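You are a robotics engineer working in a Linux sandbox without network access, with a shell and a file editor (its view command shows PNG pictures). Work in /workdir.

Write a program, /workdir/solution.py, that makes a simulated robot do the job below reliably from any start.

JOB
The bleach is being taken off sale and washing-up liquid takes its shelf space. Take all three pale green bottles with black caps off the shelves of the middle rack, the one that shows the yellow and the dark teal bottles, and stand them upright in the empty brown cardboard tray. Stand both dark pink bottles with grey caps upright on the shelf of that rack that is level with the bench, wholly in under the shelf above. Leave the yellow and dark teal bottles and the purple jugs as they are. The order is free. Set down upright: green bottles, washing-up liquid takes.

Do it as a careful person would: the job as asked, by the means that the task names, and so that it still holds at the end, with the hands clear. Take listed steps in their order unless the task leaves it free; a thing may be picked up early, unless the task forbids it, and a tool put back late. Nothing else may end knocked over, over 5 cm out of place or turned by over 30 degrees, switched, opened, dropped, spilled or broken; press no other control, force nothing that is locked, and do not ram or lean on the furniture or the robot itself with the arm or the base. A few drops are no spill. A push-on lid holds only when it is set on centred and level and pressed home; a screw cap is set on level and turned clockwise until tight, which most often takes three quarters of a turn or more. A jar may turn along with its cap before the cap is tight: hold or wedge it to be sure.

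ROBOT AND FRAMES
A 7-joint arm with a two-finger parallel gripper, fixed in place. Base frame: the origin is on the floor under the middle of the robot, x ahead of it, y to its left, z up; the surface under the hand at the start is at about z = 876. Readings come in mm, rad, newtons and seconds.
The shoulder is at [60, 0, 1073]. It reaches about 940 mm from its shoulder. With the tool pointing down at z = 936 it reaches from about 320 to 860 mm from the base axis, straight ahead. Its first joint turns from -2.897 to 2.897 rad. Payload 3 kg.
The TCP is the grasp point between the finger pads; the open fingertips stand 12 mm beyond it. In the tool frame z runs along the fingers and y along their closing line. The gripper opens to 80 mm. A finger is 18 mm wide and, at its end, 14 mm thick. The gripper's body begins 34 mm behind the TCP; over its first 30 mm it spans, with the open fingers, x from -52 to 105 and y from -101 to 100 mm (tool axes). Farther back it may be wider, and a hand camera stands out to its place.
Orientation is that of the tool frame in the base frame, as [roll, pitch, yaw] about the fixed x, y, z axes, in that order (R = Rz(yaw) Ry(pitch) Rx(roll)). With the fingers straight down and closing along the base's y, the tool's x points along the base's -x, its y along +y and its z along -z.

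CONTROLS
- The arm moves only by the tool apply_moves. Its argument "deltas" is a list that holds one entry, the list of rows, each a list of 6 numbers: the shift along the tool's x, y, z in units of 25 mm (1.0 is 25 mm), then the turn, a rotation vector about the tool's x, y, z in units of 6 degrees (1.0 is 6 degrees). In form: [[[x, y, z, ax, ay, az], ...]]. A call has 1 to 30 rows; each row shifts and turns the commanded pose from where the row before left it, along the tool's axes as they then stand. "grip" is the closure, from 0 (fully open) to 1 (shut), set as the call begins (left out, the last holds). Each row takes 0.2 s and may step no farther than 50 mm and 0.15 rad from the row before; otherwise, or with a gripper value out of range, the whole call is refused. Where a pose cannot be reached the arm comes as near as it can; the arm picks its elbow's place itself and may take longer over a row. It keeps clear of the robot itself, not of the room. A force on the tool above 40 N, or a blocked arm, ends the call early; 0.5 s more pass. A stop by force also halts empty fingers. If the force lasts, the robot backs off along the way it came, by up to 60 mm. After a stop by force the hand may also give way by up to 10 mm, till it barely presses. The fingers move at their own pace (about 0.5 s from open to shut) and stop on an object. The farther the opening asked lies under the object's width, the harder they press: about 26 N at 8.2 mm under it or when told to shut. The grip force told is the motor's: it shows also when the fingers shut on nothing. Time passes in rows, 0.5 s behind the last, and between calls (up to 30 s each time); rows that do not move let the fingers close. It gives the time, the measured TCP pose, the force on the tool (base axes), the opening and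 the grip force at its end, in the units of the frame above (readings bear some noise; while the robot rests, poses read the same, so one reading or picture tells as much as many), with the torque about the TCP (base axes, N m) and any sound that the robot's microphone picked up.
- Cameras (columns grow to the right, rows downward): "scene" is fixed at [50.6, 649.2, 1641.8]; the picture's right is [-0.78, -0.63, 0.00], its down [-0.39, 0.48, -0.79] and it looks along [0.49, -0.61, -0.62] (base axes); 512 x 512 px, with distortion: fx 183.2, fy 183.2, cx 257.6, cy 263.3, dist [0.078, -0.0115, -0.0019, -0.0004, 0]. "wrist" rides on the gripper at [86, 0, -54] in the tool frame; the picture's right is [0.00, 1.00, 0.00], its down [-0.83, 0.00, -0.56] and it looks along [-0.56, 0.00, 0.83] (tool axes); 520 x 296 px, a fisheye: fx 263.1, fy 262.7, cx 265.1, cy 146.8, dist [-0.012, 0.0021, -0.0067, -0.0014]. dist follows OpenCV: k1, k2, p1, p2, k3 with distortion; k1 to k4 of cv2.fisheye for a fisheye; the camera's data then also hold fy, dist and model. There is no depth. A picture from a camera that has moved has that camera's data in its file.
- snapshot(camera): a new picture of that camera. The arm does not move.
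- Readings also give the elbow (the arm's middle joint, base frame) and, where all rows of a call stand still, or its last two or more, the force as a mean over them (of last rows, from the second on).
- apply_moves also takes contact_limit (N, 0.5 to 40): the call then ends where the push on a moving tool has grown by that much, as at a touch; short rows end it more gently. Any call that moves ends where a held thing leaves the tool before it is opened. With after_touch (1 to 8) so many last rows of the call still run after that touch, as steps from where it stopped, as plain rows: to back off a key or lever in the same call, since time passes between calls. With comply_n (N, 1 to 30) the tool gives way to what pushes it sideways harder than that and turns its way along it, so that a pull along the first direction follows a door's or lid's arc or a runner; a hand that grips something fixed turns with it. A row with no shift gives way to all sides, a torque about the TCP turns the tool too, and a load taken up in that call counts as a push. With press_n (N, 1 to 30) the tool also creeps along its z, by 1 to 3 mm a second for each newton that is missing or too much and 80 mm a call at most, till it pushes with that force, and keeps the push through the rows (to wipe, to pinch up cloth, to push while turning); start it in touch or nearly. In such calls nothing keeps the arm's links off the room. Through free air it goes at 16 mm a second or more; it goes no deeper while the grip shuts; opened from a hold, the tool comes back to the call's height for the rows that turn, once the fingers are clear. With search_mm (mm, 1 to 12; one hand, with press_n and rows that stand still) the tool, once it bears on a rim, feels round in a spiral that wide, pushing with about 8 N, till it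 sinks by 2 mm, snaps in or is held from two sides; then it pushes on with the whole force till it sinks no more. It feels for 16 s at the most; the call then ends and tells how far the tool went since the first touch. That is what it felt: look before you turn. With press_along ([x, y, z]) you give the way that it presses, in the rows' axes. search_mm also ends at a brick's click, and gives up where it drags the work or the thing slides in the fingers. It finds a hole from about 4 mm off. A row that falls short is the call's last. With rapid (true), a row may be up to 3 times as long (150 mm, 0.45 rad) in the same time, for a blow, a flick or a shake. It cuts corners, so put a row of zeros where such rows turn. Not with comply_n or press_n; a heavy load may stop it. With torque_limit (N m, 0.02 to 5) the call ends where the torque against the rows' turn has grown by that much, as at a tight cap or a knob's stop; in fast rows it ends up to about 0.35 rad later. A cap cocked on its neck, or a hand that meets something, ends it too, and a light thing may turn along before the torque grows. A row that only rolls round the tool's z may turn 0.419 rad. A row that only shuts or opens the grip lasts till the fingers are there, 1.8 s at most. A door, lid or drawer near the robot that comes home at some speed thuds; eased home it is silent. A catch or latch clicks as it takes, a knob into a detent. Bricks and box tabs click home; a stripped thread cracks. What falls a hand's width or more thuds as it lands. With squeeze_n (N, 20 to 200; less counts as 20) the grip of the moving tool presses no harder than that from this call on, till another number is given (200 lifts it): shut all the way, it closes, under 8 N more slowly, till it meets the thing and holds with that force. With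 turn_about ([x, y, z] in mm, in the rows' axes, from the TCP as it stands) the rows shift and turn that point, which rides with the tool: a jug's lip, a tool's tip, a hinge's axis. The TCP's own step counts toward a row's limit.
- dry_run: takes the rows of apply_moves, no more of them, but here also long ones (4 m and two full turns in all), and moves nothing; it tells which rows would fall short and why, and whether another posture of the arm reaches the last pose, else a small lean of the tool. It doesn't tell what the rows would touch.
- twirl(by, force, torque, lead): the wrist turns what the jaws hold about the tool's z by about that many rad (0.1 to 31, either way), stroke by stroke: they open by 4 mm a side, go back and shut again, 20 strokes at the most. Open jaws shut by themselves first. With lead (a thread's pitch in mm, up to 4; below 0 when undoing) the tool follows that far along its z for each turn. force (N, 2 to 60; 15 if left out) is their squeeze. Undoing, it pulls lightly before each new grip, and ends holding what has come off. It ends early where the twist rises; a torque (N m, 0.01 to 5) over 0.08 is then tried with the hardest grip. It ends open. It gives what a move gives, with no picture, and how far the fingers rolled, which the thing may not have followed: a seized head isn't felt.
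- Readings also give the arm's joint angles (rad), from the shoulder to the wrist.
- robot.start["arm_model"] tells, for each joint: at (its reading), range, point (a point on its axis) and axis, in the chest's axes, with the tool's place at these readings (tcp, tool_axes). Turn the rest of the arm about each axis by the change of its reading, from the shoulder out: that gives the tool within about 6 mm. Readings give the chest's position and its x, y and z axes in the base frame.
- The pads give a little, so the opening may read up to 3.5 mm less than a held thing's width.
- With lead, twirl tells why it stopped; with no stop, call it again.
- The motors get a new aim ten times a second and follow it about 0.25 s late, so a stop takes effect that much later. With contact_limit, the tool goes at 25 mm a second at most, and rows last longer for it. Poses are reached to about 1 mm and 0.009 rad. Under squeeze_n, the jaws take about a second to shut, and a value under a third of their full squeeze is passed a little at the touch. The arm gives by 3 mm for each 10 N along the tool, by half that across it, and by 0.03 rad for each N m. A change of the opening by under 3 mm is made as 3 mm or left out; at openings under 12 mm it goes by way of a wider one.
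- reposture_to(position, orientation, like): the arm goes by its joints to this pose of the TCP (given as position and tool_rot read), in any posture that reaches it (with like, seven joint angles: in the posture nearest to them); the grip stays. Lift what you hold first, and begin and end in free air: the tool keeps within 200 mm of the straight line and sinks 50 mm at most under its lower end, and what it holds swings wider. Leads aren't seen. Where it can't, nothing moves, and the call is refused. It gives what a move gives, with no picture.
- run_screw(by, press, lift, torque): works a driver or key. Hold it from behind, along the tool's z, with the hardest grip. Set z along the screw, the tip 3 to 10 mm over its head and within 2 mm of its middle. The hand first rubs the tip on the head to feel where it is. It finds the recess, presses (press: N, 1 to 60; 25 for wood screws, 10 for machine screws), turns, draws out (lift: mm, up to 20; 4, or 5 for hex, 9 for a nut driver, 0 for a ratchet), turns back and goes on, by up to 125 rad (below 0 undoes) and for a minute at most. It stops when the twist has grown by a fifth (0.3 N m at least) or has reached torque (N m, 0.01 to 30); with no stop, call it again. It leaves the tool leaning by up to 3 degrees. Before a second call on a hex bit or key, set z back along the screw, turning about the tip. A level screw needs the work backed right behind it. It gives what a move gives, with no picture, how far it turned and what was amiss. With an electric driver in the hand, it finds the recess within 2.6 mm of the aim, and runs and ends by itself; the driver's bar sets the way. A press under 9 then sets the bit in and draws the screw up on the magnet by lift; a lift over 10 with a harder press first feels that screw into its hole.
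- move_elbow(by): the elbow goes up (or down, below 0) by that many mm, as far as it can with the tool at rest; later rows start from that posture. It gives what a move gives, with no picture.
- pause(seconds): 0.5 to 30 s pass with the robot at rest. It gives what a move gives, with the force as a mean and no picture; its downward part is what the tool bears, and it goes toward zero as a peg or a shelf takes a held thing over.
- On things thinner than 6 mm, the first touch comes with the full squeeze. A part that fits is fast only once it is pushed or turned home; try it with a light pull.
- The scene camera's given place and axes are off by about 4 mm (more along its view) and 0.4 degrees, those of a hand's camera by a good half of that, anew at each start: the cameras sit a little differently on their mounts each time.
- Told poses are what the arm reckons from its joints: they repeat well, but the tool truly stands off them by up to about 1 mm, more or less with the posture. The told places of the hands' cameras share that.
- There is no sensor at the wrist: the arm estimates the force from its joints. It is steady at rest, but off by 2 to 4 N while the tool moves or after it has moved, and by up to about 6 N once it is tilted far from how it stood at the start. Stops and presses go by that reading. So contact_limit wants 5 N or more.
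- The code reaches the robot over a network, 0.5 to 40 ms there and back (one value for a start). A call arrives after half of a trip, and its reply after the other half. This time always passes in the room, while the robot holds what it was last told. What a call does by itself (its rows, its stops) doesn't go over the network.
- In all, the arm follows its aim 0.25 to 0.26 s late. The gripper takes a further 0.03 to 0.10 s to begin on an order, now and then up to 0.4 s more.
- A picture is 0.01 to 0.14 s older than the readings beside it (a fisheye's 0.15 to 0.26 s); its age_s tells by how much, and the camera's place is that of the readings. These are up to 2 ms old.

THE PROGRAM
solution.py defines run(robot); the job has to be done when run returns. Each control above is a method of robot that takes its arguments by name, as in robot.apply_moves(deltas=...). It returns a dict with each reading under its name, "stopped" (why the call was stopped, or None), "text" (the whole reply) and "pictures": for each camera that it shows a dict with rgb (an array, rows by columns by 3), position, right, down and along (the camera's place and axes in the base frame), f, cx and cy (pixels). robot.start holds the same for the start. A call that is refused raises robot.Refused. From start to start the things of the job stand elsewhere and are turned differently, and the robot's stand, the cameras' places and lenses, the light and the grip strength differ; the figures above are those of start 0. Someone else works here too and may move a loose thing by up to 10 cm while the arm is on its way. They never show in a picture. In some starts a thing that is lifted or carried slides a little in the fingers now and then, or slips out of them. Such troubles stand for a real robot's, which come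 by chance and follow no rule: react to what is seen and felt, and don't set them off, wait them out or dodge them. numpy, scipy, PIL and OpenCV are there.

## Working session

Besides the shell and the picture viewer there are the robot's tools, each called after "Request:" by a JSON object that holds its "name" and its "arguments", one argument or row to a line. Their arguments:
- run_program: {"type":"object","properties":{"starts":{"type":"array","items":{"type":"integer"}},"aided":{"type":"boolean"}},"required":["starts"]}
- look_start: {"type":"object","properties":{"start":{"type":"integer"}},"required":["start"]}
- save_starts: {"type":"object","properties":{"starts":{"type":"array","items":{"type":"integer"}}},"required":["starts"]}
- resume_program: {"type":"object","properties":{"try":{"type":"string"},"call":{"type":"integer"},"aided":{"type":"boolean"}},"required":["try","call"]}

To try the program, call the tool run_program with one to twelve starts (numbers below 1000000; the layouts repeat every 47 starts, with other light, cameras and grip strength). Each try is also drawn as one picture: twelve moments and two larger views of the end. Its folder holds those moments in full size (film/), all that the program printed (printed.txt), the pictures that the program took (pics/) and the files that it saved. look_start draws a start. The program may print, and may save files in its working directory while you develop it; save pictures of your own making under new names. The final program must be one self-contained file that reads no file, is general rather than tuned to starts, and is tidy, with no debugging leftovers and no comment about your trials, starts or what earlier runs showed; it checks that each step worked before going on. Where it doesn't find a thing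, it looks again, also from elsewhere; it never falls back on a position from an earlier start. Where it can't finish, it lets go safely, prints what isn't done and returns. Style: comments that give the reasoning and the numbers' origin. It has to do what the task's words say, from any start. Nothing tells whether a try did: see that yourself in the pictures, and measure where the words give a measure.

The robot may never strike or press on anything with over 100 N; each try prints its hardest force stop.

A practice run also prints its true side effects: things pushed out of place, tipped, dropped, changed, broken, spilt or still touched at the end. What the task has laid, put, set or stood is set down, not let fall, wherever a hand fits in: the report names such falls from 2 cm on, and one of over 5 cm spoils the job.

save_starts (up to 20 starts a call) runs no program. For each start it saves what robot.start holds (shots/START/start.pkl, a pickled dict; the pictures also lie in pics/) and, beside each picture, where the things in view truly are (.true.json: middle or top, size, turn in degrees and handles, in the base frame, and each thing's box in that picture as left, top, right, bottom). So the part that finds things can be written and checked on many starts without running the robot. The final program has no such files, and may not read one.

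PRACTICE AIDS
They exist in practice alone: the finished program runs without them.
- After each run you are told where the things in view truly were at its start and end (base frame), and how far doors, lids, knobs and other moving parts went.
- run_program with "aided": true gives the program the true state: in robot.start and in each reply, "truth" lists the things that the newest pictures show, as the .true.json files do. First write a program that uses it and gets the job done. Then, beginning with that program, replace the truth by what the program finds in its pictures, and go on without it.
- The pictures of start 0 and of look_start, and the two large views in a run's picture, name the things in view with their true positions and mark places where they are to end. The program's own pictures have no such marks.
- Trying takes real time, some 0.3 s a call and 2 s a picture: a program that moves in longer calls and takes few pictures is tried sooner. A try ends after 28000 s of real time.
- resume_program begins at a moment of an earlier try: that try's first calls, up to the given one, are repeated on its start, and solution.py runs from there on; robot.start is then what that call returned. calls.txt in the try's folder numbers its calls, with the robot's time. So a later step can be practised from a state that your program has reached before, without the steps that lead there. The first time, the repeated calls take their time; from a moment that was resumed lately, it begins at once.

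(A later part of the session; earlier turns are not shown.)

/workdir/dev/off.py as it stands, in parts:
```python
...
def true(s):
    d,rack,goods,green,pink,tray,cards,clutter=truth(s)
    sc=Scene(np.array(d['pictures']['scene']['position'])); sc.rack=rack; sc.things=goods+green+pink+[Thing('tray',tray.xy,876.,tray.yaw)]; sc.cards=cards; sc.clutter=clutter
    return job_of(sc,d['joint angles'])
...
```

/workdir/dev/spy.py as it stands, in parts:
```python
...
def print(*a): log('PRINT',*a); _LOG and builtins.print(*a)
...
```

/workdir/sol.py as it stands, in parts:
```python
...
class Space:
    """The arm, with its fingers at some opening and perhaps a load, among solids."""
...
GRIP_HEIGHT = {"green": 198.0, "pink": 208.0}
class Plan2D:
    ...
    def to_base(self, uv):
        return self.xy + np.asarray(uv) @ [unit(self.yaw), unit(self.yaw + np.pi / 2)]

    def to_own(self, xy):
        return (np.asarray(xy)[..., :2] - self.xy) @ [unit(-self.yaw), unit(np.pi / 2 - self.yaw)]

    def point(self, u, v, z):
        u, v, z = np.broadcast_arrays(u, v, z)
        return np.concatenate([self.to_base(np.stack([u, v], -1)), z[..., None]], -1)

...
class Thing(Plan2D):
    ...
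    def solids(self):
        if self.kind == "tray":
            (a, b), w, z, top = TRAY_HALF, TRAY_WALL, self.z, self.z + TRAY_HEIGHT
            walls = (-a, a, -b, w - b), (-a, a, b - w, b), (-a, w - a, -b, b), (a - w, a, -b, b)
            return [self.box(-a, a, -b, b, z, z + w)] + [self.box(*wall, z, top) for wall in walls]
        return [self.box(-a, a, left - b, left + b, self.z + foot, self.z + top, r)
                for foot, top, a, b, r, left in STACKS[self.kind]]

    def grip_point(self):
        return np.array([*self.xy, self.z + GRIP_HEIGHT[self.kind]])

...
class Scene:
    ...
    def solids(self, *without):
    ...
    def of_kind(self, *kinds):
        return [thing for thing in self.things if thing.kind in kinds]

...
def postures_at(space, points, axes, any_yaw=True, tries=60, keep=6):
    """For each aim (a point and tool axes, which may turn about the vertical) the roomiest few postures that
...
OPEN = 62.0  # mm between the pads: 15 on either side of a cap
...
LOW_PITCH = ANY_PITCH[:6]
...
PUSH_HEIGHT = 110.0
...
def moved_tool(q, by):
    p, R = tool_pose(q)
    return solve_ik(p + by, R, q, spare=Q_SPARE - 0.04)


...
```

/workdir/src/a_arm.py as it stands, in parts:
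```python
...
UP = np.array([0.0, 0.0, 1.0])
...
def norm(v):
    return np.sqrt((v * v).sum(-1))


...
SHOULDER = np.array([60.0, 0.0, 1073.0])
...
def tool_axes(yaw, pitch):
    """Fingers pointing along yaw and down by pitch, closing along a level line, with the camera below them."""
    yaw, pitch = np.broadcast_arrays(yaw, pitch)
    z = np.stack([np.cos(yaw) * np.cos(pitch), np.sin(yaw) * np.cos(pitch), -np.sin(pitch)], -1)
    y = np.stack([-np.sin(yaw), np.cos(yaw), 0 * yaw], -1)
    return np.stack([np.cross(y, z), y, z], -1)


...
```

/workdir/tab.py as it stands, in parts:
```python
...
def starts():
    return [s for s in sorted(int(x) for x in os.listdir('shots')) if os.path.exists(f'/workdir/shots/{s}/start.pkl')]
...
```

Request:
{"name": "run_program", "arguments": {
  "starts": [22,37,38,39,40,41,42,43,44,45,46],
  "aided": false
}}

```text
start 22: the simulator could not run this start; take another

start 37: the program ran to its end; ended at 783 s after 447 calls; force stops 0; side effects: none; picture: runs/034_start37/film.png
truly, at the start (base frame, mm): bleach bottle middle [371.0, -623.0, 976.0], turned -112.0 degrees; tray top [356.0, -40.0, 880.0], turned -138.0 degrees; bleach bottle middle [733.0, -433.0, 976.0], turned 51.0 degrees; bleach bottle middle [636.0, -260.0, 1350.0], turned 10.0 degrees; washing-up liquid bottle middle [197.0, -438.0, 982.0], turned -142.0 degrees; centre rack third shelf top [759.0, -314.0, 876.0], turned -135.0 degrees; washing-up liquid bottle middle [560.0, 200.0, 982.0], turned 2.0 degrees; price card middle [399.0, -402.0, 1583.0], turned -135.0 degrees; floor cleaner cap middle [424.0, -464.0, 1489.0], turned -143.0 degrees; floor cleaner jug middle [420.0, -467.0, 1371.0], turned -143.0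 degrees; price card middle [327.0, -474.0, 1215.0], turned -135.0 degrees; lavender washing powder box middle [391.0, -462.0, 1713.0], turned -135.0 degrees; washing-up liquid cap middle [197.0, -438.0, 1084.0], turned -142.0 degrees; lemon washing powder box middle [503.0, -347.0, 1713.0], turned -134.0 degrees
truly, at the end (base frame, mm): bleach bottle middle [393.0, 62.0, 980.0], turned -85.0 degrees; bleach bottle middle [322.0, -5.0, 980.0], turned -48.0 degrees; bleach bottle middle [459.0, -11.0, 980.0], turned 114.0 degrees; washing-up liquid bottle middle [404.0, -523.0, 982.0], turned -121.0 degrees; centre rack third shelf top [759.0, -314.0, 876.0], turned -135.0 degrees; washing-up liquid bottle middle [716.0, -203.0, 982.0], turned -141.0 degrees; price card middle [399.0, -402.0, 1583.0], turned -135.0 degrees; floor cleaner cap middle [424.0, -464.0, 1489.0], turned -143.0 degrees; floor cleaner jug middle [420.0, -467.0, 1371.0], turned -143.0 degrees; lavender washing powder box middle [391.0, -462.0, 1713.0], turned -135.0 degrees; lemon washing powder box middle [503.0, -347.0, 1713.0], turned -134.0 degrees; price card middle [327.0, -474.0, 1215.0], turned -135.0 degrees; lemon washing powder box middle [613.0, -240.0, 1713.0], turned -135.0 degrees; floor cleaner cap middle [569.0, -612.0, 1489.0], turned -139.0 degrees; floor cleaner jug middle [565.0, -615.0, 1371.0], turned -139.0 degrees; floor cleaner cap middle [723.0, -474.0, 1489.0], turned -139.0 degrees
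truly, parts that move: spray bottle trigger turns from 0 (shut) to 20 (open) degrees: -0 at the start, -0 to -0 on the way, -0 at the end
Looking again: a bottle slipped out of the fingers.
Done: all five bottles are seen in their places.

start 38: the program ran to its end; ended at 790 s after 455 calls; force stops 0; side effects: none; picture: runs/034_start38/film.png
truly, at the start (base frame, mm): bleach bottle middle [910.0, 5.0, 976.0], turned 127.0 degrees; tray top [396.0, 166.0, 880.0], turned -82.0 degrees; bleach bottle middle [895.0, 307.0, 976.0], turned -81.0 degrees; bleach bottle middle [801.0, 54.0, 1350.0], turned 161.0 degrees; washing-up liquid bottle middle [617.0, -267.0, 982.0], turned -91.0 degrees; centre rack third shelf top [859.0, 214.0, 876.0], turned -90.0 degrees; washing-up liquid bottle middle [486.0, 416.0, 982.0], turned 3.0 degrees; price card middle [666.0, -102.0, 1583.0], turned -90.0 degrees; floor cleaner cap middle [728.0, -128.0, 1489.0], turned -98.0 degrees; floor cleaner jug middle [727.0, -134.0, 1371.0], turned -98.0 degrees
truly, at the end (base frame, mm): bleach bottle middle [357.0, 148.0, 980.0], turned -21.0 degrees; bleach bottle middle [425.0, 265.0, 980.0], turned -21.0 degrees; bleach bottle middle [331.0, 258.0, 980.0], turned -92.0 degrees; washing-up liquid bottle middle [746.0, -81.0, 982.0], turned -74.0 degrees; centre rack third shelf top [859.0, 214.0, 876.0], turned -90.0 degrees; washing-up liquid bottle middle [750.0, 218.0, 982.0], turned 35.0 degrees; price card middle [666.0, -102.0, 1583.0], turned -90.0 degrees; floor cleaner cap middle [728.0, -128.0, 1489.0], turned -98.0 degrees; floor cleaner jug middle [727.0, -134.0, 1371.0], turned -98.0 degrees; lavender washing powder box middle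 [703.0, -150.0, 1713.0], turned -91.0 degrees; lemon washing powder box middle [701.0, 10.0, 1713.0], turned -89.0 degrees; price card middle [666.0, -205.0, 1215.0], turned -90.0 degrees; lemon washing powder box middle [703.0, 164.0, 1713.0], turned -90.0 degrees; floor cleaner cap middle [935.0, -130.0, 1489.0], turned -94.0 degrees; floor cleaner jug middle [935.0, -136.0, 1371.0], turned -94.0 degrees
truly, parts that move: spray bottle trigger turns from 0 (shut) to 20 (open) degrees: -0 at the start, -0 to -0 on the way, -0 at the end
Looking again: no way was left for the bottle in the hand.
Done: all five bottles are seen in their places.

start 39: the program ran to its end; ended at 692 s after 387 calls; force stops 0; side effects: none; picture: runs/034_start39/film.png
truly, at the start (base frame, mm): bleach bottle middle [761.0, -393.0, 976.0], turned -118.0 degrees; tray top [503.0, 22.0, 880.0], turned -171.0 degrees; bleach bottle middle [756.0, 58.0, 976.0], turned 51.0 degrees; bleach bottle middle [749.0, -211.0, 1350.0], turned 117.0 degrees; washing-up liquid bottle middle [349.0, -249.0, 982.0], turned -16.0 degrees; centre rack third shelf top [859.0, 14.0, 876.0], turned -90.0 degrees; washing-up liquid bottle middle [350.0, 253.0, 982.0], turned 33.0 degrees; washing-up liquid cap middle [349.0, -249.0, 1084.0], turned -16.0 degrees; price card middle [666.0, -302.0, 1583.0], turned -90.0 degrees
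truly, at the end (base frame, mm): bleach bottle middle [513.0, -20.0, 980.0], turned 157.0 degrees; bleach bottle middle [494.0, 66.0, 980.0], turned -30.0 degrees; bleach bottle middle [589.0, 84.0, 980.0], turned 99.0 degrees; washing-up liquid bottle middle [748.0, -8.0, 983.0], turned -168.0 degrees; centre rack third shelf top [859.0, 14.0, 876.0], turned -90.0 degrees; washing-up liquid bottle middle [749.0, -289.0, 982.0], turned -54.0 degrees; price card middle [666.0, -302.0, 1583.0], turned -90.0 degrees; floor cleaner cap middle [728.0, -328.0, 1489.0], turned -98.0 degrees; floor cleaner jug middle [727.0, -334.0, 1371.0], turned -98.0 degrees; lavender washing powder box middle [703.0, -350.0, 1713.0], turned -91.0 degrees; lemon washing powder box middle [701.0, -190.0, 1713.0], turned -89.0 degrees; price card middle [666.0, -405.0, 1215.0], turned -90.0 degrees; lemon washing powder box middle [703.0, -36.0, 1713.0], turned -90.0 degrees; floor cleaner cap middle [935.0, -330.0, 1489.0], turned -94.0 degrees; floor cleaner jug middle [935.0, -336.0, 1371.0], turned -94.0 degrees; floor cleaner cap middle [946.0, -124.0, 1489.0], turned -94.0 degrees
truly, parts that move: spray bottle trigger turns from 0 (shut) to 20 (open) degrees: -0 at the start, -0 to -0 on the way, -0 at the end
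Done: all five bottles are seen in their places.

start 40: the program ran to its end; ended at 422 s after 253 calls; force stops 0; side effects: none; picture: runs/034_start40/film.png
truly, at the start (base frame, mm): bleach bottle middle [935.0, 550.0, 976.0], turned 135.0 degrees; tray top [315.0, 422.0, 880.0], turned 136.0 degrees; bleach bottle middle [530.0, 741.0, 976.0], turned -163.0 degrees; bleach bottle middle [834.0, 419.0, 1350.0], turned -23.0 degrees; washing-up liquid bottle middle [688.0, 237.0, 982.0], turned -154.0 degrees; centre rack third shelf top [597.0, 688.0, 876.0], turned -45.0 degrees; washing-up liquid bottle middle [100.0, 405.0, 982.0], turned 113.0 degrees; washing-up liquid cap middle [100.0, 405.0, 1084.0], turned 113.0 degrees; bleach tray middle [315.0, 422.0, 906.0], turned 136.0 degrees; bathroom cleaner bottle middle [434.0, 670.0, 1363.0], turned -43.0 degrees; floor cleaner cap middle [632.0, 495.0, 1115.0], turned -53.0 degrees; toilet cleaner bottle middle [330.0, 760.0, 1343.0], turned -48.0 degrees; sponge middle [562.0, 336.0, 892.0]
truly, at the end (base frame, mm): tray top [315.0, 422.0, 880.0], turned 136.0 degrees; bleach bottle middle [279.0, 511.0, 980.0], turned -122.0 degrees; bleach bottle middle [834.0, 419.0, 1350.0], turned -23.0 degrees; washing-up liquid bottle middle [487.0, 650.0, 982.0], turned -128.0 degrees; centre rack third shelf top [597.0, 688.0, 876.0], turned -45.0 degrees; washing-up liquid bottle middle [737.0, 401.0, 982.0], turned 12.0 degrees; price card middle [685.0, 329.0, 1583.0], turned -45.0 degrees; floor cleaner cap middle [747.0, 354.0, 1489.0], turned -53.0 degrees; floor cleaner jug middle [750.0, 349.0, 1371.0], turned -53.0 degrees; lavender washing powder box middle [744.0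, 321.0, 1713.0], turned -45.0 degrees; lemon washing powder box middle [630.0, 432.0, 1713.0], turned -44.0 degrees; bleach cap middle [834.0, 419.0, 1446.0], turned -23.0 degrees; price card middle [757.0, 256.0, 1215.0], turned -45.0 degrees; lemon washing powder box middle [522.0, 543.0, 1713.0], turned -45.0 degrees; floor cleaner jug middle [898.0, 495.0, 1371.0], turned -49.0 degrees
truly, parts that move: spray bottle trigger turns from 0 (shut) to 20 (open) degrees: -0 at the start, -0 to -0 on the way, -0 at the end
Not done: a green bottle is not in its place; a green bottle is not in its place.

start 41: the program ran to its end; ended at 711 s after 403 calls; force stops 0; side effects: none; picture: runs/034_start41/film.png
truly, at the start (base frame, mm): bleach bottle middle [739.0, 506.0, 976.0], turned 101.0 degrees; tray top [136.0, 421.0, 880.0], turned 32.0 degrees; bleach bottle middle [475.0, 685.0, 976.0], turned -46.0 degrees; bleach bottle middle [383.0, 581.0, 1350.0], turned 22.0 degrees; washing-up liquid bottle middle [363.0, 139.0, 982.0], turned -117.0 degrees; centre rack third shelf top [455.0, 688.0, 876.0], turned -45.0 degrees; washing-up liquid bottle middle [116.0, 706.0, 982.0], turned 140.0 degrees; bleach cap middle [383.0, 581.0, 1446.0], turned 22.0 degrees; price card middle [543.0, 329.0, 1583.0], turned -45.0 degrees; bathroom cleaner cap middle [293.0, 670.0, 1475.0], turned -43.0 degrees; lemon washing powder box middle [381.0, 543.0, 1713.0], turned -45.0 degrees; lemon washing powder box middle [488.0, 432.0, 1713.0], turned -44.0 degrees; bathroom cleaner bottle middle [293.0, 670.0, 1363.0], turned -43.0 degrees; floor cleaner cap middle [605.0, 354.0, 1489.0], turned -53.0 degrees; washing-up liquid cap middle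 [363.0, 139.0, 1084.0], turned -117.0 degrees; floor cleaner jug middle [608.0, 349.0, 1371.0], turned -53.0 degrees
truly, at the end (base frame, mm): bleach bottle middle [244.0, 433.0, 980.0], turned 178.0 degrees; tray top [136.0, 421.0, 880.0], turned 32.0 degrees; bleach bottle middle [82.0, 328.0, 980.0], turned 106.0 degrees; bleach bottle middle [34.0, 415.0, 980.0], turned -169.0 degrees; washing-up liquid bottle middle [593.0, 400.0, 982.0], turned 168.0 degrees; centre rack third shelf top [455.0, 688.0, 876.0], turned -45.0 degrees; washing-up liquid bottle middle [348.0, 651.0, 982.0], turned 94.0 degrees; price card middle [543.0, 329.0, 1583.0], turned -45.0 degrees; floor cleaner cap middle [605.0, 354.0, 1489.0], turned -53.0 degrees; floor cleaner jug middle [608.0, 349.0, 1371.0], turned -53.0 degrees; lavender washing powder box middle [603.0, 321.0, 1713.0], turned -45.0 degrees; lemon washing powder box middle [488.0, 432.0, 1713.0], turned -44.0 degrees; price card middle [616.0, 256.0, 1215.0], turned -45.0 degrees; lemon washing powder box middle [381.0, 543.0, 1713.0], turned -45.0 degrees; floor cleaner cap middle [753.0, 499.0, 1489.0], turned -49.0 degrees; floor cleaner jug middle [756.0, 495.0, 1371.0], turned -49.0 degrees
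truly, parts that move: spray bottle trigger turns from 0 (shut) to 20 (open) degrees: -0 at the start, -0 to -0 on the way, -0 at the end
Done: all five bottles are seen in their places.

start 42: the simulator could not run this start; take another

start 43: the program ran to its end; ended at 783 s after 406 calls; force stops 0; side effects: none; picture: runs/034_start43/film.png
truly, at the start (base frame, mm): bleach bottle middle [758.0, 358.0, 976.0], turned -106.0 degrees; tray top [112.0, 503.0, 880.0], turned -36.0 degrees; bleach bottle middle [590.0, 703.0, 976.0], turned 135.0 degrees; bleach bottle middle [581.0, 538.0, 1350.0], turned 124.0 degrees; washing-up liquid bottle middle [339.0, 112.0, 982.0], turned -41.0 degrees; centre rack third shelf top [455.0, 688.0, 876.0], turned -45.0 degrees; washing-up liquid bottle middle [12.0, 779.0, 982.0], turned 6.0 degrees; bathroom cleaner cap middle [293.0, 670.0, 1475.0], turned -43.0 degrees; bathroom cleaner bottle middle [293.0, 670.0, 1363.0], turned -43.0 degrees; price card middle [166.0, 705.0, 1583.0], turned -45.0 degrees; lemon washing powder box middle [381.0, 542.0, 1713.0], turned -45.0 degrees; price card middle [543.0, 328.0, 1583.0], turned -45.0 degrees; lemon washing powder box middle [271.0, 650.0, 1713.0], turned -45.0 degrees; lemon washing powder box middle [489.0, 432.0, 1713.0], turned -44.0 degrees
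truly, at the end (base frame, mm): bleach bottle middle [163.0, 406.0, 980.0], turned 65.0 degrees; bleach bottle middle [60.0, 598.0, 980.0], turned 98.0 degrees; bleach bottle middle [219.0, 486.0, 980.0], turned -80.0 degrees; washing-up liquid bottle middle [591.0, 400.0, 982.0], turned -92.0 degrees; centre rack third shelf top [455.0, 688.0, 876.0], turned -45.0 degrees; washing-up liquid bottle middle [346.0, 649.0, 983.0], turned -49.0 degrees; price card middle [543.0, 328.0, 1583.0], turned -45.0 degrees; floor cleaner cap middle [605.0, 354.0, 1489.0], turned -53.0 degrees; floor cleaner jug middle [609.0, 349.0, 1371.0], turned -53.0 degrees; lavender washing powder box middle [603.0, 320.0, 1713.0], turned -45.0 degrees; lemon washing powder box middle [489.0, 432.0, 1713.0], turned -44.0 degrees; price card middle [616.0, 256.0, 1215.0], turned -45.0 degrees; lemon washing powder box middle [381.0, 542.0, 1713.0], turned -45.0 degrees; floor cleaner cap middle [753.0, 499.0, 1489.0], turned -49.0 degrees; floor cleaner jug middle [757.0, 494.0, 1371.0], turned -49.0 degrees; floor cleaner cap middle [615.0, 652.0, 1489.0], turned -49.0 degrees
truly, parts that move: spray bottle trigger turns from 0 (shut) to 20 (open) degrees: -0 at the start, -0 to -0 on the way, -0 at the end
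Done: all five bottles are seen in their places.

start 44: the program ran to its end; ended at 714 s after 441 calls; force stops 0; side effects: none; picture: runs/034_start44/film.png
truly, at the start (base frame, mm): bleach bottle middle [153.0, -794.0, 976.0], turned -106.0 degrees; tray top [465.0, -283.0, 880.0], turned 20.0 degrees; bleach bottle middle [545.0, -633.0, 976.0], turned 147.0 degrees; bleach bottle middle [304.0, -697.0, 1350.0], turned -102.0 degrees; washing-up liquid bottle middle [123.0, -453.0, 982.0], turned -58.0 degrees; centre rack third shelf top [514.0, -759.0, 876.0], turned 180.0 degrees; washing-up liquid bottle middle [817.0, -349.0, 982.0], turned 163.0 degrees; price card middle [198.0, -566.0, 1583.0], turned 180.0 degrees; floor cleaner jug middle [166.0, -627.0, 1371.0], turned 172.0 degrees; lemon washing powder box middle [310.0, -601.0, 1713.0], turned -179.0 degrees; lavender washing powder box middle [150.0, -603.0, 1713.0], turned 179.0 degrees
truly, at the end (base frame, mm): bleach bottle middle [568.0, -291.0, 980.0], turned -100.0 degrees; bleach bottle middle [542.0, -202.0, 980.0], turned 95.0 degrees; bleach bottle middle [455.0, -235.0, 980.0], turned 98.0 degrees; washing-up liquid bottle middle [92.0, -653.0, 982.0], turned -9.0 degrees; centre rack third shelf top [514.0, -759.0, 876.0], turned 180.0 degrees; washing-up liquid bottle middle [517.0, -654.0, 982.0], turned 146.0 degrees; price card middle [198.0, -566.0, 1583.0], turned 180.0 degrees; floor cleaner cap middle [172.0, -628.0, 1489.0], turned 172.0 degrees; floor cleaner jug middle [166.0, -627.0, 1371.0], turned 172.0 degrees; lavender washing powder box middle [150.0, -603.0, 1713.0], turned 179.0 degrees; lemon washing powder box middle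 [310.0, -601.0, 1713.0], turned -179.0 degrees; price card middle [95.0, -566.0, 1215.0], turned 180.0 degrees; lemon washing powder box middle [464.0, -603.0, 1713.0], turned 180.0 degrees; floor cleaner jug middle [164.0, -835.0, 1371.0], turned 176.0 degrees; floor cleaner cap middle [376.0, -846.0, 1489.0], turned 176.0 degrees
truly, parts that move: spray bottle trigger turns from 0 (shut) to 20 (open) degrees: -0 at the start, -0 to -0 on the way, -0 at the end
Looking again: something seems to have been moved.
Done: all five bottles are seen in their places.

start 45: the program ran to its end; ended at 824 s after 467 calls; force stops 0; side effects: none; picture: runs/034_start45/film.png
truly, at the start (base frame, mm): bleach bottle middle [751.0, 512.0, 976.0], turned 105.0 degrees; tray top [340.0, 350.0, 880.0], turned 55.0 degrees; bleach bottle middle [677.0, 593.0, 976.0], turned 100.0 degrees; bleach bottle middle [616.0, 529.0, 1350.0], turned 24.0 degrees; washing-up liquid bottle middle [443.0, 128.0, 982.0], turned 153.0 degrees; centre rack third shelf top [597.0, 618.0, 876.0], turned -45.0 degrees; washing-up liquid bottle middle [25.0, 433.0, 982.0], turned -108.0 degrees; washing-up liquid cap middle [25.0, 433.0, 1084.0], turned -108.0 degrees; price card middle [308.0, 635.0, 1583.0], turned -45.0 degrees
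truly, at the end (base frame, mm): bleach bottle middle [321.0, 242.0, 980.0], turned -38.0 degrees; bleach bottle middle [355.0, 453.0, 980.0], turned -151.0 degrees; bleach bottle middle [368.0, 316.0, 980.0], turned 115.0 degrees; washing-up liquid bottle middle [728.0, 328.0, 982.0], turned 96.0 degrees; centre rack third shelf top [597.0, 618.0, 876.0], turned -45.0 degrees; washing-up liquid bottle middle [488.0, 575.0, 982.0], turned 138.0 degrees; price card middle [685.0, 258.0, 1583.0], turned -45.0 degrees; floor cleaner cap middle [747.0, 283.0, 1489.0], turned -53.0 degrees; floor cleaner jug middle [750.0, 279.0, 1371.0], turned -53.0 degrees; lavender washing powder box middle [744.0, 250.0, 1713.0], turned -45.0 degrees; lemon washing powder box middle [630.0, 362.0, 1713.0], turned -44.0 degrees; price card middle [757.0, 185.0, 1215.0], turned -45.0 degrees; lemon washing powder box middle [522.0, 472.0, 1713.0], turned -45.0 degrees; floor cleaner cap middle [894.0, 428.0, 1489.0], turned -49.0 degrees; floor cleaner jug middle [898.0, 424.0, 1371.0], turned -49.0 degrees
truly, parts that move: spray bottle trigger turns from 0 (shut) to 20 (open) degrees: -0 at the start, -0 to -0 on the way, -0 at the end
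Done: all five bottles are seen in their places.

start 46: the program ran to its end; ended at 674 s after 401 calls; force stops 0; side effects: none; picture: runs/034_start46/film.png
truly, at the start (base frame, mm): bleach bottle middle [764.0, 431.0, 976.0], turned -150.0 degrees; tray top [346.0, 338.0, 880.0], turned -2.0 degrees; bleach bottle middle [581.0, 608.0, 976.0], turned 177.0 degrees; bleach bottle middle [664.0, 327.0, 1350.0], turned -157.0 degrees; washing-up liquid bottle middle [672.0, -52.0, 982.0], turned -80.0 degrees; centre rack third shelf top [632.0, 582.0, 876.0], turned -45.0 degrees; washing-up liquid bottle middle [163.0, 609.0, 982.0], turned -123.0 degrees; bleach cap middle [664.0, 327.0, 1446.0], turned -157.0 degrees; price card middle [720.0, 222.0, 1583.0], turned -45.0 degrees
truly, at the end (base frame, mm): bleach bottle middle [764.0, 431.0, 976.0], turned -150.0 degrees; tray top [346.0, 338.0, 880.0], turned -2.0 degrees; bleach bottle middle [446.0, 382.0, 980.0], turned -125.0 degrees; bleach bottle middle [343.0, 386.0, 980.0], turned -179.0 degrees; washing-up liquid bottle middle [557.0, 508.0, 983.0], turned -57.0 degrees; centre rack third shelf top [632.0, 582.0, 876.0], turned -45.0 degrees; washing-up liquid bottle middle [771.0, 295.0, 982.0], turned 145.0 degrees; price card middle [720.0, 222.0, 1583.0], turned -45.0 degrees; floor cleaner cap middle [782.0, 247.0, 1489.0], turned -53.0 degrees; floor cleaner jug middle [785.0, 243.0, 1371.0], turned -53.0 degrees; lavender washing powder box middle [780.0, 214.0, 1713.0], turned -45.0 degrees; lemon washing powder box middle [665.0, 326.0, 1713.0], turned -44.0 degrees; price card middle [793.0, 150.0, 1215.0], turned -45.0 degrees; lemon washing powder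 box middle [558.0, 436.0, 1713.0], turned -45.0 degrees; floor cleaner cap middle [930.0, 392.0, 1489.0], turned -49.0 degrees; floor cleaner jug middle [933.0, 388.0, 1371.0], turned -49.0 degrees
truly, parts that move: spray bottle trigger turns from 0 (shut) to 20 (open) degrees: -0 at the start, -0 to -0 on the way, -0 at the end
Looking again: a bottle slipped out of the fingers.
Not done: a green bottle is not in its place.
```

View /workdir/runs/034_start46/film.png

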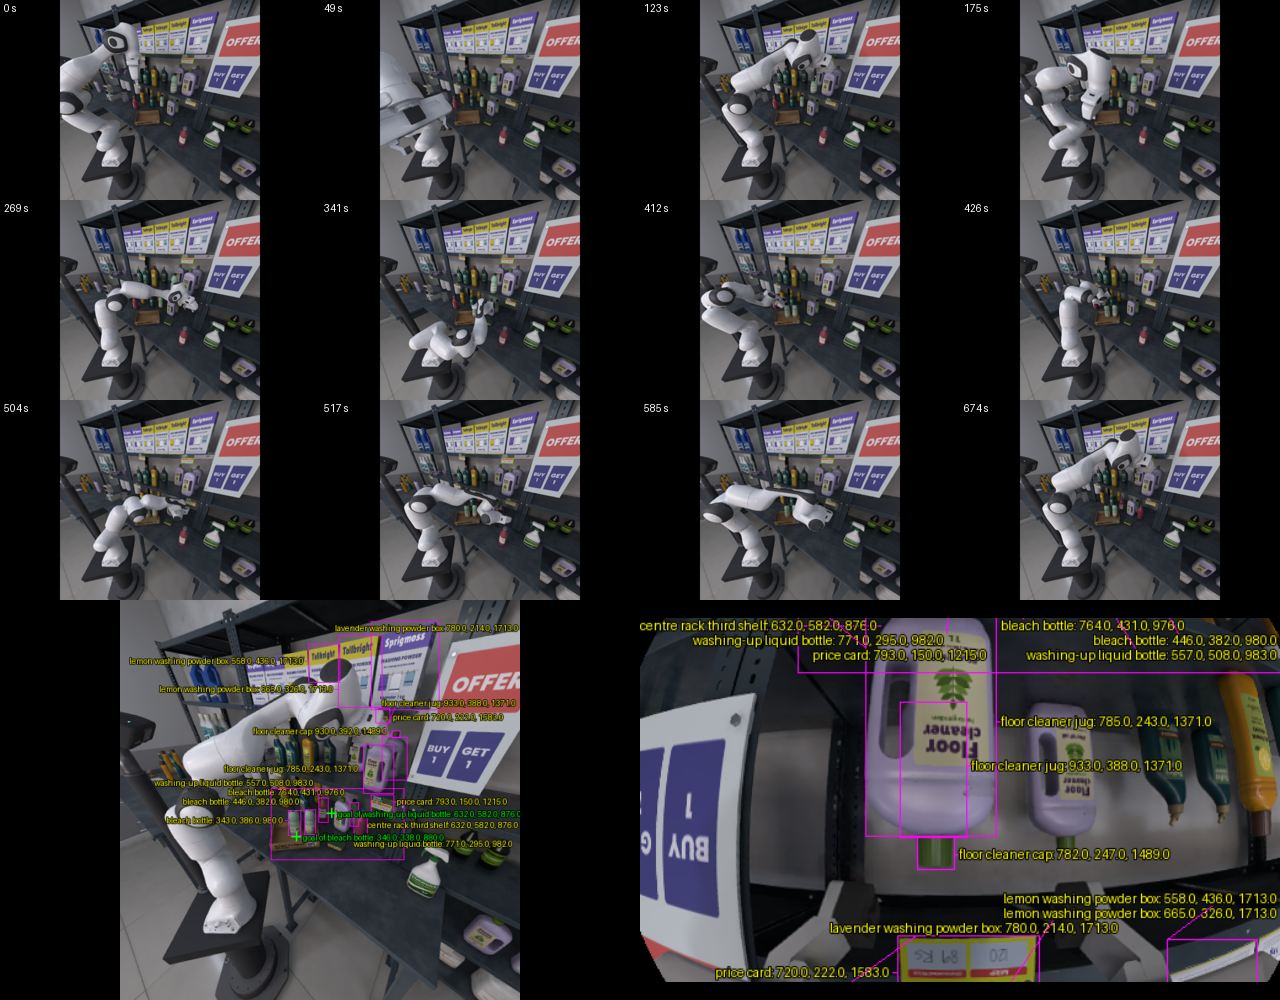

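```bash
cd /workdir; ls runs/034_start46 runs/034_start46/film; cat dev/off.py; cat dev/truthworld.py; ls dev shots
```

```text
runs/034_start46:
calls.txt
film
film.png
pics
printed.txt
solution.py

runs/034_start46/film:
00_0s.png
01_49s.png
02_123s.png
03_175s.png
04_269s.png
05_341s.png
06_412s.png
07_426s.png
08_504s.png
09_517s.png
10_585s.png
11_674s.png
# a Job on a saved or true scene, for planning only
from truthworld import *
import pickle,time
np.set_printoptions(suppress=True,precision=1,linewidth=200)
class A:
    holding=None
    def follow(s,space,path,**k): s.q=path[-1]
def job_of(sc,q):
    j=Job.__new__(Job); j.scene=sc; j.missed=np.zeros((0,7)); j.arm=A(); j.arm.q=np.array(q); return j
def saved(run):
    xy,yaw,cards,clutter,things,q=pickle.load(open(f'/tmp/scene_{run}.pkl','rb'))
    sc=Scene(np.array([0,2000,2000.])); sc.rack=Plan2D(xy,yaw); sc.cards=cards; sc.clutter=clutter; sc.things=[Thing(*t) for t in things]
    return job_of(sc,q)
def true(s):
    d,rack,goods,green,pink,tray,cards,clutter=truth(s)
    sc=Scene(np.array(d['pictures']['scene']['position'])); sc.rack=rack; sc.things=goods+green+pink+[Thing('tray',tray.xy,876.,tray.yaw)]; sc.cards=cards; sc.clutter=clutter
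    return job_of(sc,d['joint angles'])
def play(j,most=12):
    sc=j.scene; out=[]; q0=j.arm.q
    for _ in range(most):
        t0=time.process_time(); m=j.choose()
        if not m: break
        if m.func.__name__=='push':
            th,approach,st=m.args; p,R=tool_pose(st); d=(p[-1]-p[0])[:2]; d*=1-15/norm(d)
            out.append(f"PUSH {sc.rack.to_own(th.xy).round().astype(int)}>{sc.rack.to_own(th.xy+d).round().astype(int)} yaw{np.degrees(np.arctan2(R[0,1,2],R[0,0,2])-sc.rack.yaw):.0f} n{len(approach)} g{least_gap(Space([(*s[:7],s[7]-7*(s[7]==th.z)) for s in sc.solids(th)],80),st):.0f} {time.process_time()-t0:.0f}s;")
            th.xy=th.xy+d; j.arm.q=q0; continue
        th,approach,spot,carry=m.args
        R=tool_pose(carry[0])[1]
        out.append(f"{th.kind[0]}{sc.rack.to_own(th.xy).round().astype(int)}{'U'*int(th.z>1000)}>{sc.rack.to_own(spot).round().astype(int)} p{-np.degrees(np.arcsin(R[2,2])):.0f} n{len(carry)} g{least_gap(j.loaded(th,th.as_load(R)),carry):.0f} {time.process_time()-t0:.0f}s;")
        th.xy,th.z=spot[:2].copy(),876.; th.moves+=1; j.arm.q=moved_tool(carry[-1:],-HOVER*UP)[0][0]
    return out,[(t.kind,sc.rack.to_own(t.xy).round().tolist()) for t in sc.pending()]
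if __name__=='__main__':
    for a in sys.argv[1:]:
        out,left=play(true(int(a)) if a.isdigit() else saved(a))
        print(a,*out,'LEFT' if left else '',left or '',flush=True)
import sys; sys.path.insert(0,'/workdir'); 
from sol import *
import tab
GOODS=[('purple',71.5,-167,876,-8),('teal',77.5,183,876,-6),('yellow',50,386,876,4),('yellow',263,192,876,0),('yellow',263,366,876,0),
('purple',52.5,-348,1250,-8),('purple',259,-350,1250,-4),('purple',266,-142,1250,0),('yellow',56,102,1250,2),('teal',46.5,239,1250,-3),('teal',56,369,1250,-4),('teal',262,80,1250,0),('teal',262,230,1250,0),('teal',262,380,1250,0)]
def truth(s):
    d,T=tab.load(s)
    if s==25: a=np.pi/4; u=unit(a); v=unit(a+np.pi/2); o=np.array([399,635])-56*u-102*v
    else: a,o,u,v=tab.rack(T)
    rack=Plan2D(o-7.5*u,a)
    goods=[Thing(k,o+a_*u+b*v,z,a+np.radians(y)) for k,a_,b,z,y in GOODS]
    green=[Thing('green',t['centre'][:2],t['foot_top_z'][0]) for t in T if t['name']=='bleach bottle']
    pink=[Thing('pink',t['centre'][:2],876.) for t in T if t['name']=='washing-up liquid bottle']
    t=[t for t in T if t['name']=='tray'][0]; tray=Plan2D(t['top'][:2],np.radians(t['yaw']))
    cards=[(-470,-368,1250),(322,426,1250),(-368,-266,1613),(165,267,1613)]
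    clutter=[rack.box(-112,-52,-742,-628,876,1146),rack.box(-95,-20,-215,-125,876,908),rack.box(-160,-30,540,700,876,1010),rack.box(-250,-20,800,1000,876,1050)]
    return d,rack,goods,green,pink,tray,cards,clutter
dev:
__pycache__
again.py
aided_eyes.py
build.py
cam.py
cmp.py
data.py
ev.sh
ex.py
fake.py
kin.py
kin0.py
lg.sh
log5.pkl
moved.py
off.py
plot.py
pv.py
resurvey.py
shake.py
show.py
solp.py
spy.py
t1.py
t10.py
t11.py
t12.py
t13.py
t14.py
t15.py
t16.py
t17.py
t18.py
t19.py
t2.py
t20.py
t21.py
t22.py
t23.py
t24.py
t25.py
t26.py
t27.py
t28.py
t29.py
t3.py
t30.py
t31.py
t31b.py
t32.py
t33.py
t34.py
t35.py
t36.py
t37.py
t38.py
t39.py
t4.py
t40.py
t41.py
t41b.py
t41c.py
t42.py
t43.py
t44.py
t45.py
t46.py
t47.py
t48.py
t49.py
t5.py
t50.py
t51.py
t52.py
t53.py
t6.py
t7.py
t8.py
t9.py
t_g2.py
t_grasp.py
t_p2.py
t_path.py
t_roll.py
track.py
truthworld.py

shots:
0
1
10
11
12
13
14
15
16
17
18
19
2
20
21
23
24
25
26
27
28
29
3
30
31
32
33
34
35
36
4
5
6
7
8
9
```

Request:
{"name": "save_starts", "arguments": {
  "starts": [37,38,39,40,41,43,44,45,46]
}}

```text
shots/37: start.pkl, pics/000_scene.true.json, pics/000_wrist.true.json
shots/38: start.pkl, pics/000_scene.true.json, pics/000_wrist.true.json
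shots/39: start.pkl, pics/000_scene.true.json, pics/000_wrist.true.json
shots/40: start.pkl, pics/000_scene.true.json, pics/000_wrist.true.json
shots/41: start.pkl, pics/000_scene.true.json, pics/000_wrist.true.json
shots/43: start.pkl, pics/000_scene.true.json, pics/000_wrist.true.json
shots/44: start.pkl, pics/000_scene.true.json, pics/000_wrist.true.json
shots/45: start.pkl, pics/000_scene.true.json, pics/000_wrist.true.json
shots/46: start.pkl, pics/000_scene.true.json, pics/000_wrist.true.json
```

```bash
cd /workdir && cat tab.py 2>/dev/null | head -40; cat dev/plot.py | head -60; ls /workdir
```

```text
import json,pickle,os,glob
import numpy as np
def load(s):
    d=pickle.load(open(f'/workdir/shots/{s}/start.pkl','rb'))
    T={}
    for c in('scene','wrist'):
        for t in json.load(open(f'/workdir/shots/{s}/pics/000_{c}.true.json'))['things']:
            k=(t['name'],tuple(t.get('centre',t.get('top',[0,0,0]))))
            T.setdefault(k,t)
    return d,list(T.values())
def starts():
    return [s for s in sorted(int(x) for x in os.listdir('shots')) if os.path.exists(f'/workdir/shots/{s}/start.pkl')]
def rack(T):
    sh=[t for t in T if t['name']=='centre rack third shelf'][0]
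    a=np.radians(sh['yaw']+90); u=np.array([np.cos(a),np.sin(a)]); v=np.array([-u[1],u[0]])
    o=np.array(sh['top'][:2])-u*367/2
    return a,o,u,v
if __name__=='__main__':
  for s in starts():
    d,T=load(s)
    a,o,u,v=rack(T)
    f=lambda p:'(%4d,%4d)'%((np.array(p[:2])-o)@u,(np.array(p[:2])-o)@v)
    g=sorted([t for t in T if t['name']=='bleach bottle'],key=lambda t:(t['centre'][2],(np.array(t['centre'][:2])-o)@v))
    p=[t for t in T if t['name']=='washing-up liquid bottle']
    tr=[t for t in T if t['name']=='tray'][0]
    print('%2d a%3d rob'%(s,np.degrees(a)),f([0,0]),'cam',f(d['pictures']['scene']['position']),'G',' '.join(f(t['centre']) for t in g),'P',' '.join(f(t['centre']) for t in p),'T',f(tr['top']),'%4d'%((tr['yaw']-np.degrees(a))%180),[t['centre'][2] for t in g]==[976,976,1350],tr['size']==[292,192])
    for t in T:
        if 'size' not in t: print(t)
import cv2,numpy as np
def plot(x,Y,title='',w=760,h=240,tick=10):
    im=np.full((h,w,3),255,np.uint8); Y=np.nan_to_num(np.atleast_2d(Y)); lo,hi=Y.min(),Y.max()
    X=((x-x[0])/(x[-1]-x[0])*(w-1)); f=lambda y:(h-15-(y-lo)/(hi-lo+1e-9)*(h-30))
    for t in np.arange(np.ceil(x[0]/tick)*tick,x[-1],tick):
        p=int((t-x[0])/(x[-1]-x[0])*(w-1)); cv2.line(im,(p,0),(p,h),(220,220,220)); cv2.putText(im,'%g'%t,(p-12,h-3),0,.35,(0,0,0))
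    cv2.line(im,(0,int(f(0))),(w,int(f(0))),(150,150,150))
    rg=np.random.default_rng(1)
    for y in Y: cv2.polylines(im,[np.c_[X,f(y)].astype(np.int32)],False,rg.integers(0,220,3).tolist(),1,cv2.LINE_AA)
    cv2.putText(im,'%s  %.2f..%.2f'%(title,lo,hi),(5,12),0,.45,(0,0,200)); return im
__pycache__
dev
mont.py
pics
runs
shots
sol.py
solution.py
src
src_bak1
src_bak2
src_bak3
src_bak4
src_bak5
src_bak6
start0
tab.py
```

```bash
cd /workdir && export OMP_NUM_THREADS=1 && cat > dev/t54.py <<'E'
from off import *
for s in tab.starts():
    try: j=true(s)
    except Exception as e: print(s,'ERR',e); continue
    sc=j.scene; r=sc.rack
    G=sorted(sc.of_kind('green'),key=lambda t:(t.z,r.to_own(t.xy)[1]))
    print(s,'sh',r.to_own(SHOULDER).round(),*[f"{r.to_own(t.xy).round()}{'U'*int(t.z>1000)} {norm(t.grip_point()-SHOULDER):.0f};" for t in G])
E
cd /workdir && PYTHONPATH=dev python3 dev/t54.py
```

```text
Traceback (most recent call last):
  File "/workdir/dev/t54.py", line 1, in <module>
    from off import *
  File "/workdir/dev/off.py", line 2, in <module>
    from truthworld import *
  File "/workdir/dev/truthworld.py", line 2, in <module>
    from sol import *
  File "/workdir/sol.py", line 11, in <module>
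    import cv2
ModuleNotFoundError: No module named 'cv2'
```

```bash
cd /workdir && export OMP_NUM_THREADS=1 && echo $PYTHONPATH && python3 dev/t54.py
```

```text
0 sh [-607. -215.] [ 239. -437.] 875; [ 225. -144.] 835; [105. -90.]U 814;
1 sh [-575.   93.] [ 171. -471.] 935; [265.  13.] 844; [ 66. -23.]U 751;
2 sh [-625. -356.] [ 240. -472.] 873; [243. -71.] 913; [  86. -136.]U 833;
3 sh [-626.  -57.] [  78. -335.] 756; [157. -37.] 783; [113. -69.]U 829;
4 sh [-525. -172.] [ 267. -228.] 795; [320. -14.] 860; [166.  34.]U 813;
5 sh [-625. -157.] [ 145. -443.] 822; [221.  71.] 876; [124. -62.]U 843;
6 sh [-607.  -15.] [ 201. -220.] 834; [222. -12.] 829; [ 168. -203.]U 881;
7 sh [-658.  -64.] [ 179. -350.] 885; [ 82. -40.] 740; [  42. -162.]U 800;
8 sh [-557. -165.] [ 209. -487.] 831; [ 253. -106.] 812; [ 61. -43.]U 733;
9 sh [-607.  -15.] [ 130. -320.] 798; [85. 76.] 698; [158.  11.]U 852;
10 sh [-557. -265.] [ 255. -210.] 814; [111.  10.] 722; [ 178. -220.]U 826;
11 sh [-558. -264.] [ 217. -350.] 780; [205. -43.] 794; [ 38. -89.]U 726;
12 sh [-508. -215.] [ 225. -254.] 734; [278. -60.] 801; [152.  70.]U 811;
13 sh [-576.   93.] [ 133. -443.] 888; [305.  67.] 881; [ 131. -190.]U 849;
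14 sh [-625.  -57.] [  80. -333.] 757; [127. -45.] 752; [59. -4.]U 782;
15 sh [-626.  -57.] [ 232. -164.] 864; [203.   8.] 831; [  55. -170.]U 785;
16 sh [-525. -272.] [ 318. -456.] 863; [199.  27.] 784; [ 127. -106.]U 771;
17 sh [-658.  -15.] [ 180. -179.] 854; [182. 183.] 863; [ 111. -221.]U 880;
18 sh [-625.  -57.] [  58. -427.] 777; [195.  15.] 823; [129. -83.]U 843;
19 sh [-625. -107.] [ 189. -180.] 817; [178. -21.] 807; [ 116. -225.]U 839;
20 sh [-575. -207.] [ 128. -431.] 738; [ 277. -133.] 855; [ 70. -30.]U 767;
21 sh [-508. -415.] [ 198. -341.] 710; [213.  66.] 867; [252. -22.]U 934;
23 sh [-508. -215.] [ 319. -310.] 832; [190. 138.] 782; [112. -56.]U 742;
24 sh [-525. -272.] [ 146. -385.] 680; [306. -50.] 861; [131. -21.]U 797;
25 sh [-625. -107.] [ 135. -330.] 792; [143. -11.] 774; [158. -33.]U 871;
26 sh [-625. -107.] [  96. -320.] 751; [ 53. -25.] 683; [ 164. -163.]U 875;
27 sh [-675.  -57.] [ 303. -412.] 1040; [148.  23.] 827; [170. -27.]U 925;
28 sh [-625.  -57.] [ 328. -427.] 1023; [235.  88.] 872; [ 117. -186.]U 841;
29 sh [-657.   36.] [  57. -456.] 867; [126.  81.] 784; [113. -85.]U 865;
30 sh [-525. -172.] [ 238. -469.] 819; [ 190. -214.] 716; [ 173. -136.]U 794;
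31 sh [-525. -172.] [ 143. -434.] 718; [239.  48.] 795; [ 42. -64.]U 688;
32 sh [-508. -215.] [ 134. -432.] 678; [123.  46.] 683; [195. -28.]U 818;
33 sh [-626.  -57.] [ 214. -417.] 913; [279.  30.] 909; [ 126. -109.]U 842;
34 sh [-525. -172.] [ 233. -364.] 782; [171. -42.] 708; [ 134. -132.]U 759;
35 sh [-508. -214.] [ 250. -365.] 773; [230. -77.] 751; [180. -90.]U 793;
36 sh [-576. -222.] [ 298. -279.] 876; [ 202. -161.] 780; [183.  -8.]U 872;
37 sh [-525. -272.] [ 135. -493.] 696; [ 257. -103.] 800; [ 66. -49.]U 735;
38 sh [-608. -214.] [ 242. -209.] 850; [227.  93.] 890; [ 133. -160.]U 832;
39 sh [-608.  -14.] [  93. -407.] 804; [88. 44.] 698; [  81. -225.]U 812;
40 sh [-675. -107.] [ 332. -337.] 1034; [181.  85.] 877; [ 168. -358.]U 957;
41 sh [-575. -207.] [ 263. -330.] 847; [203. -16.] 801; [ 64. -25.]U 763;
43 sh [-575. -207.] [ 172. -448.] 784; [297. -85.] 880; [ 174. -195.]U 838;
44 sh [-568. -454.] [ 226. -361.] 799; [65. 31.] 797; [ 129. -210.]U 828;
45 sh [-626.  -57.] [ 225. -184.] 860; [230. -74.] 856; [142. -76.]U 854;
46 sh [-625.   -7.] [ 178. -200.] 825; [173.  54.] 801; [  33. -203.]U 783;
```

```bash
cd /workdir && export OMP_NUM_THREADS=1 && cat > dev/t55.py <<'E'
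from off import *
s=int(sys.argv[1]); j=true(s); sc=j.scene; r=sc.rack
th=min(sc.of_kind('green'),key=lambda t:norm(r.to_own(t.xy)-[180,-190])+(t.z>1000)*1000)
sc.things=[t for t in sc.things if t is th or t.kind not in GRIP_HEIGHT]
us=np.arange(140,301,20); vs=np.arange(-340,-29,20)
u,v=np.meshgrid(us,vs,indexing='ij'); P=r.point(u,v,876.).reshape(-1,3)
caps=np.repeat(P,3,0)+(198+7.5)*UP
_,gap,aim=postures_at(Space(sc.solids(th),OPEN),caps,np.tile(LOW_PITCH[[0,1,3]],(len(P),1,1)),tries=40)
room=np.full(len(P),-99.); np.maximum.at(room,aim//3,gap)
print(s,'grasp room; bottle at',r.to_own(th.xy)); print('    ',*['%4d'%x for x in vs])
for a,row in zip(us,room.reshape(u.shape)): print('%4d'%a,*['%4d'%x for x in row])
# pushes: least clearance over a stroke, per heading and length, best slant
def pushes(xy,lengths=(30,55,80),slants=np.arange(-32,33,8)):
    foot=np.r_[xy,876.]; H=np.arange(-130,131,10)
    heading,length,slant,side=(x.ravel() for x in np.meshgrid(r.yaw+np.radians(H),lengths,np.radians(slants),[0,1],indexing='ij'))
    way=tool_axes(heading,0.)[...,2]; ends=foot+length[:,None]*way
    axes=tool_axes(heading-slant,0.)@Rot.from_rotvec(np.pi*(side[:,None]-.5)*UP).as_matrix()
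    corner=12*axes[...,2]+9*np.sign(slant)[:,None]*np.cross(UP,axes[...,2])
    sk=Space([(*s[:7],s[7]-7*(s[7]==876)) for s in sc.solids(th)],80)
    q,gap,aim=postures_at(sk,ends-35*way-corner+PUSH_HEIGHT*UP,axes,False,tries=24,keep=3)
    for _ in range(10):
        q,miss=moved_tool(q,-(length[aim,None]+15)/10*way[aim]); gap=np.where(miss<1,np.minimum(gap,sk.gap(q)),-99)
    best=np.full(len(heading),-99.); np.maximum.at(best,aim,gap)
    best=best.reshape(len(H),len(lengths),-1).max(2)
    print('push from',r.to_own(xy).round()); print('    ',*['%4d'%x for x in H])
    for l,row in zip(lengths,best.T): print('%4d'%l,*['%4d'%x for x in row])
pushes(th.xy)
for uv in eval(sys.argv[2]) if len(sys.argv)>2 else []: pushes(r.to_base(uv))
E
python3 dev/t55.py 46 > /tmp/a46 & python3 dev/t55.py 17 > /tmp/a17; wait; cat /tmp/a46 /tmp/a17
```

```text
46 grasp room; bottle at [ 177.6 -200.1]
     -340 -320 -300 -280 -260 -240 -220 -200 -180 -160 -140 -120 -100  -80  -60  -40
 140   31   27   18   10    4   -1  -99  -99  -99  -99  -19   -8    2    5   20   36
 160   20   19   12    4   -1  -99  -99  -99  -99   -6    0    2    8   15   25   35
 180   24   16    8    0  -99  -99  -99  -99  -99  -99    4   16   18   12   20   30
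 200   24   16   10    6   -3  -16  -99  -99  -99  -99    1   14   21   11   19   29
 220   25   15   11    7    5   -6   -6   -6   -6    0    4   14   24   15   21   30
 240   13   12   10    8    5   -6    7    4    6   13   16   22   29   25   32   36
 260  -99    8    8    7    5    4  -99    6   17   21   28   35   33   32   34   33
 280  -99  -99  -99  -99  -99  -99  -99  -99   -6   25   35   40   40   37   39   38
 300  -99  -99  -99  -99  -99  -99  -99  -99  -99  -99  -99   28   38   40   40   38
push from [ 178. -200.]
     -130 -120 -110 -100  -90  -80  -70  -60  -50  -40  -30  -20  -10    0   10   20   30   40   50   60   70   80   90  100  110  120  130
  30  -99  -99  -99  -99  -51   -5  -99   -7  -99  -99  -99  -99  -99  -99  -99  -32  -14   -9   -7   -4   -2  -12  -99  -99  -99  -99  -99
  55  -99  -99  -99  -99  -99  -99  -50  -99  -99  -39  -99  -99  -99  -99  -99  -17  -13   -9   -7  -10  -10  -26  -99  -99  -99  -99  -99
  80  -99  -99  -99  -99  -17  -14  -20  -19  -25  -42  -43  -99  -99  -45  -33  -18  -13  -10   -8  -10  -26  -99  -99  -99  -99  -99  -99
17 grasp room; bottle at [ 180. -179.]
     -340 -320 -300 -280 -260 -240 -220 -200 -180 -160 -140 -120 -100  -80  -60  -40
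 140   31   27   18   10    4   -1  -99  -99  -99  -99  -19  -13    0    5   20   35
 160   26   19   11    4   -1  -99  -99  -99  -99  -99   -5    1    7   15   25   35
 180   23   15    8    0  -13  -99  -99  -99  -99  -99  -99    7   13   12   21   30
 200   20   14    9    6   -3  -16  -99  -99  -99  -99  -99  -99   16   13   20   29
 220   13   12    9    5    2   -5   -6   -7  -99   -6   -6    0   14   15   21   30
 240  -99  -99  -99   -6    0   -3   -6   -6   -6   -4    4   15   20   25   32   35
 260  -99  -99  -99  -99  -99  -99  -99  -99  -99  -99   11   19   29   35   37   40
 280  -99  -99  -99  -99  -99  -99  -99  -99  -99  -99  -99  -99  -99   25   40   40
 300  -99  -99  -99  -99  -99  -99  -99  -99  -99  -99  -99  -99  -99  -99  -99  -99
push from [ 180. -179.]
     -130 -120 -110 -100  -90  -80  -70  -60  -50  -40  -30  -20  -10    0   10   20   30   40   50   60   70   80   90  100  110  120  130
  30  -99  -99  -99  -31  -30  -37  -99  -99  -99  -32  -99  -99  -99  -99  -99  -99  -99  -99  -35   -5   -4  -99  -99  -99  -99  -99  -99
  55  -99  -99  -99  -52  -30  -23  -13  -32  -24  -25  -99  -99  -99  -99  -99  -36  -30  -51  -49   -8   -7  -99  -99  -99  -99  -99  -99
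  80  -99  -99  -99  -99  -30  -24  -13  -25  -26  -26  -41  -45  -99  -99  -43  -42  -38  -99  -19   -8  -99  -99  -99  -99  -99  -99  -99
```

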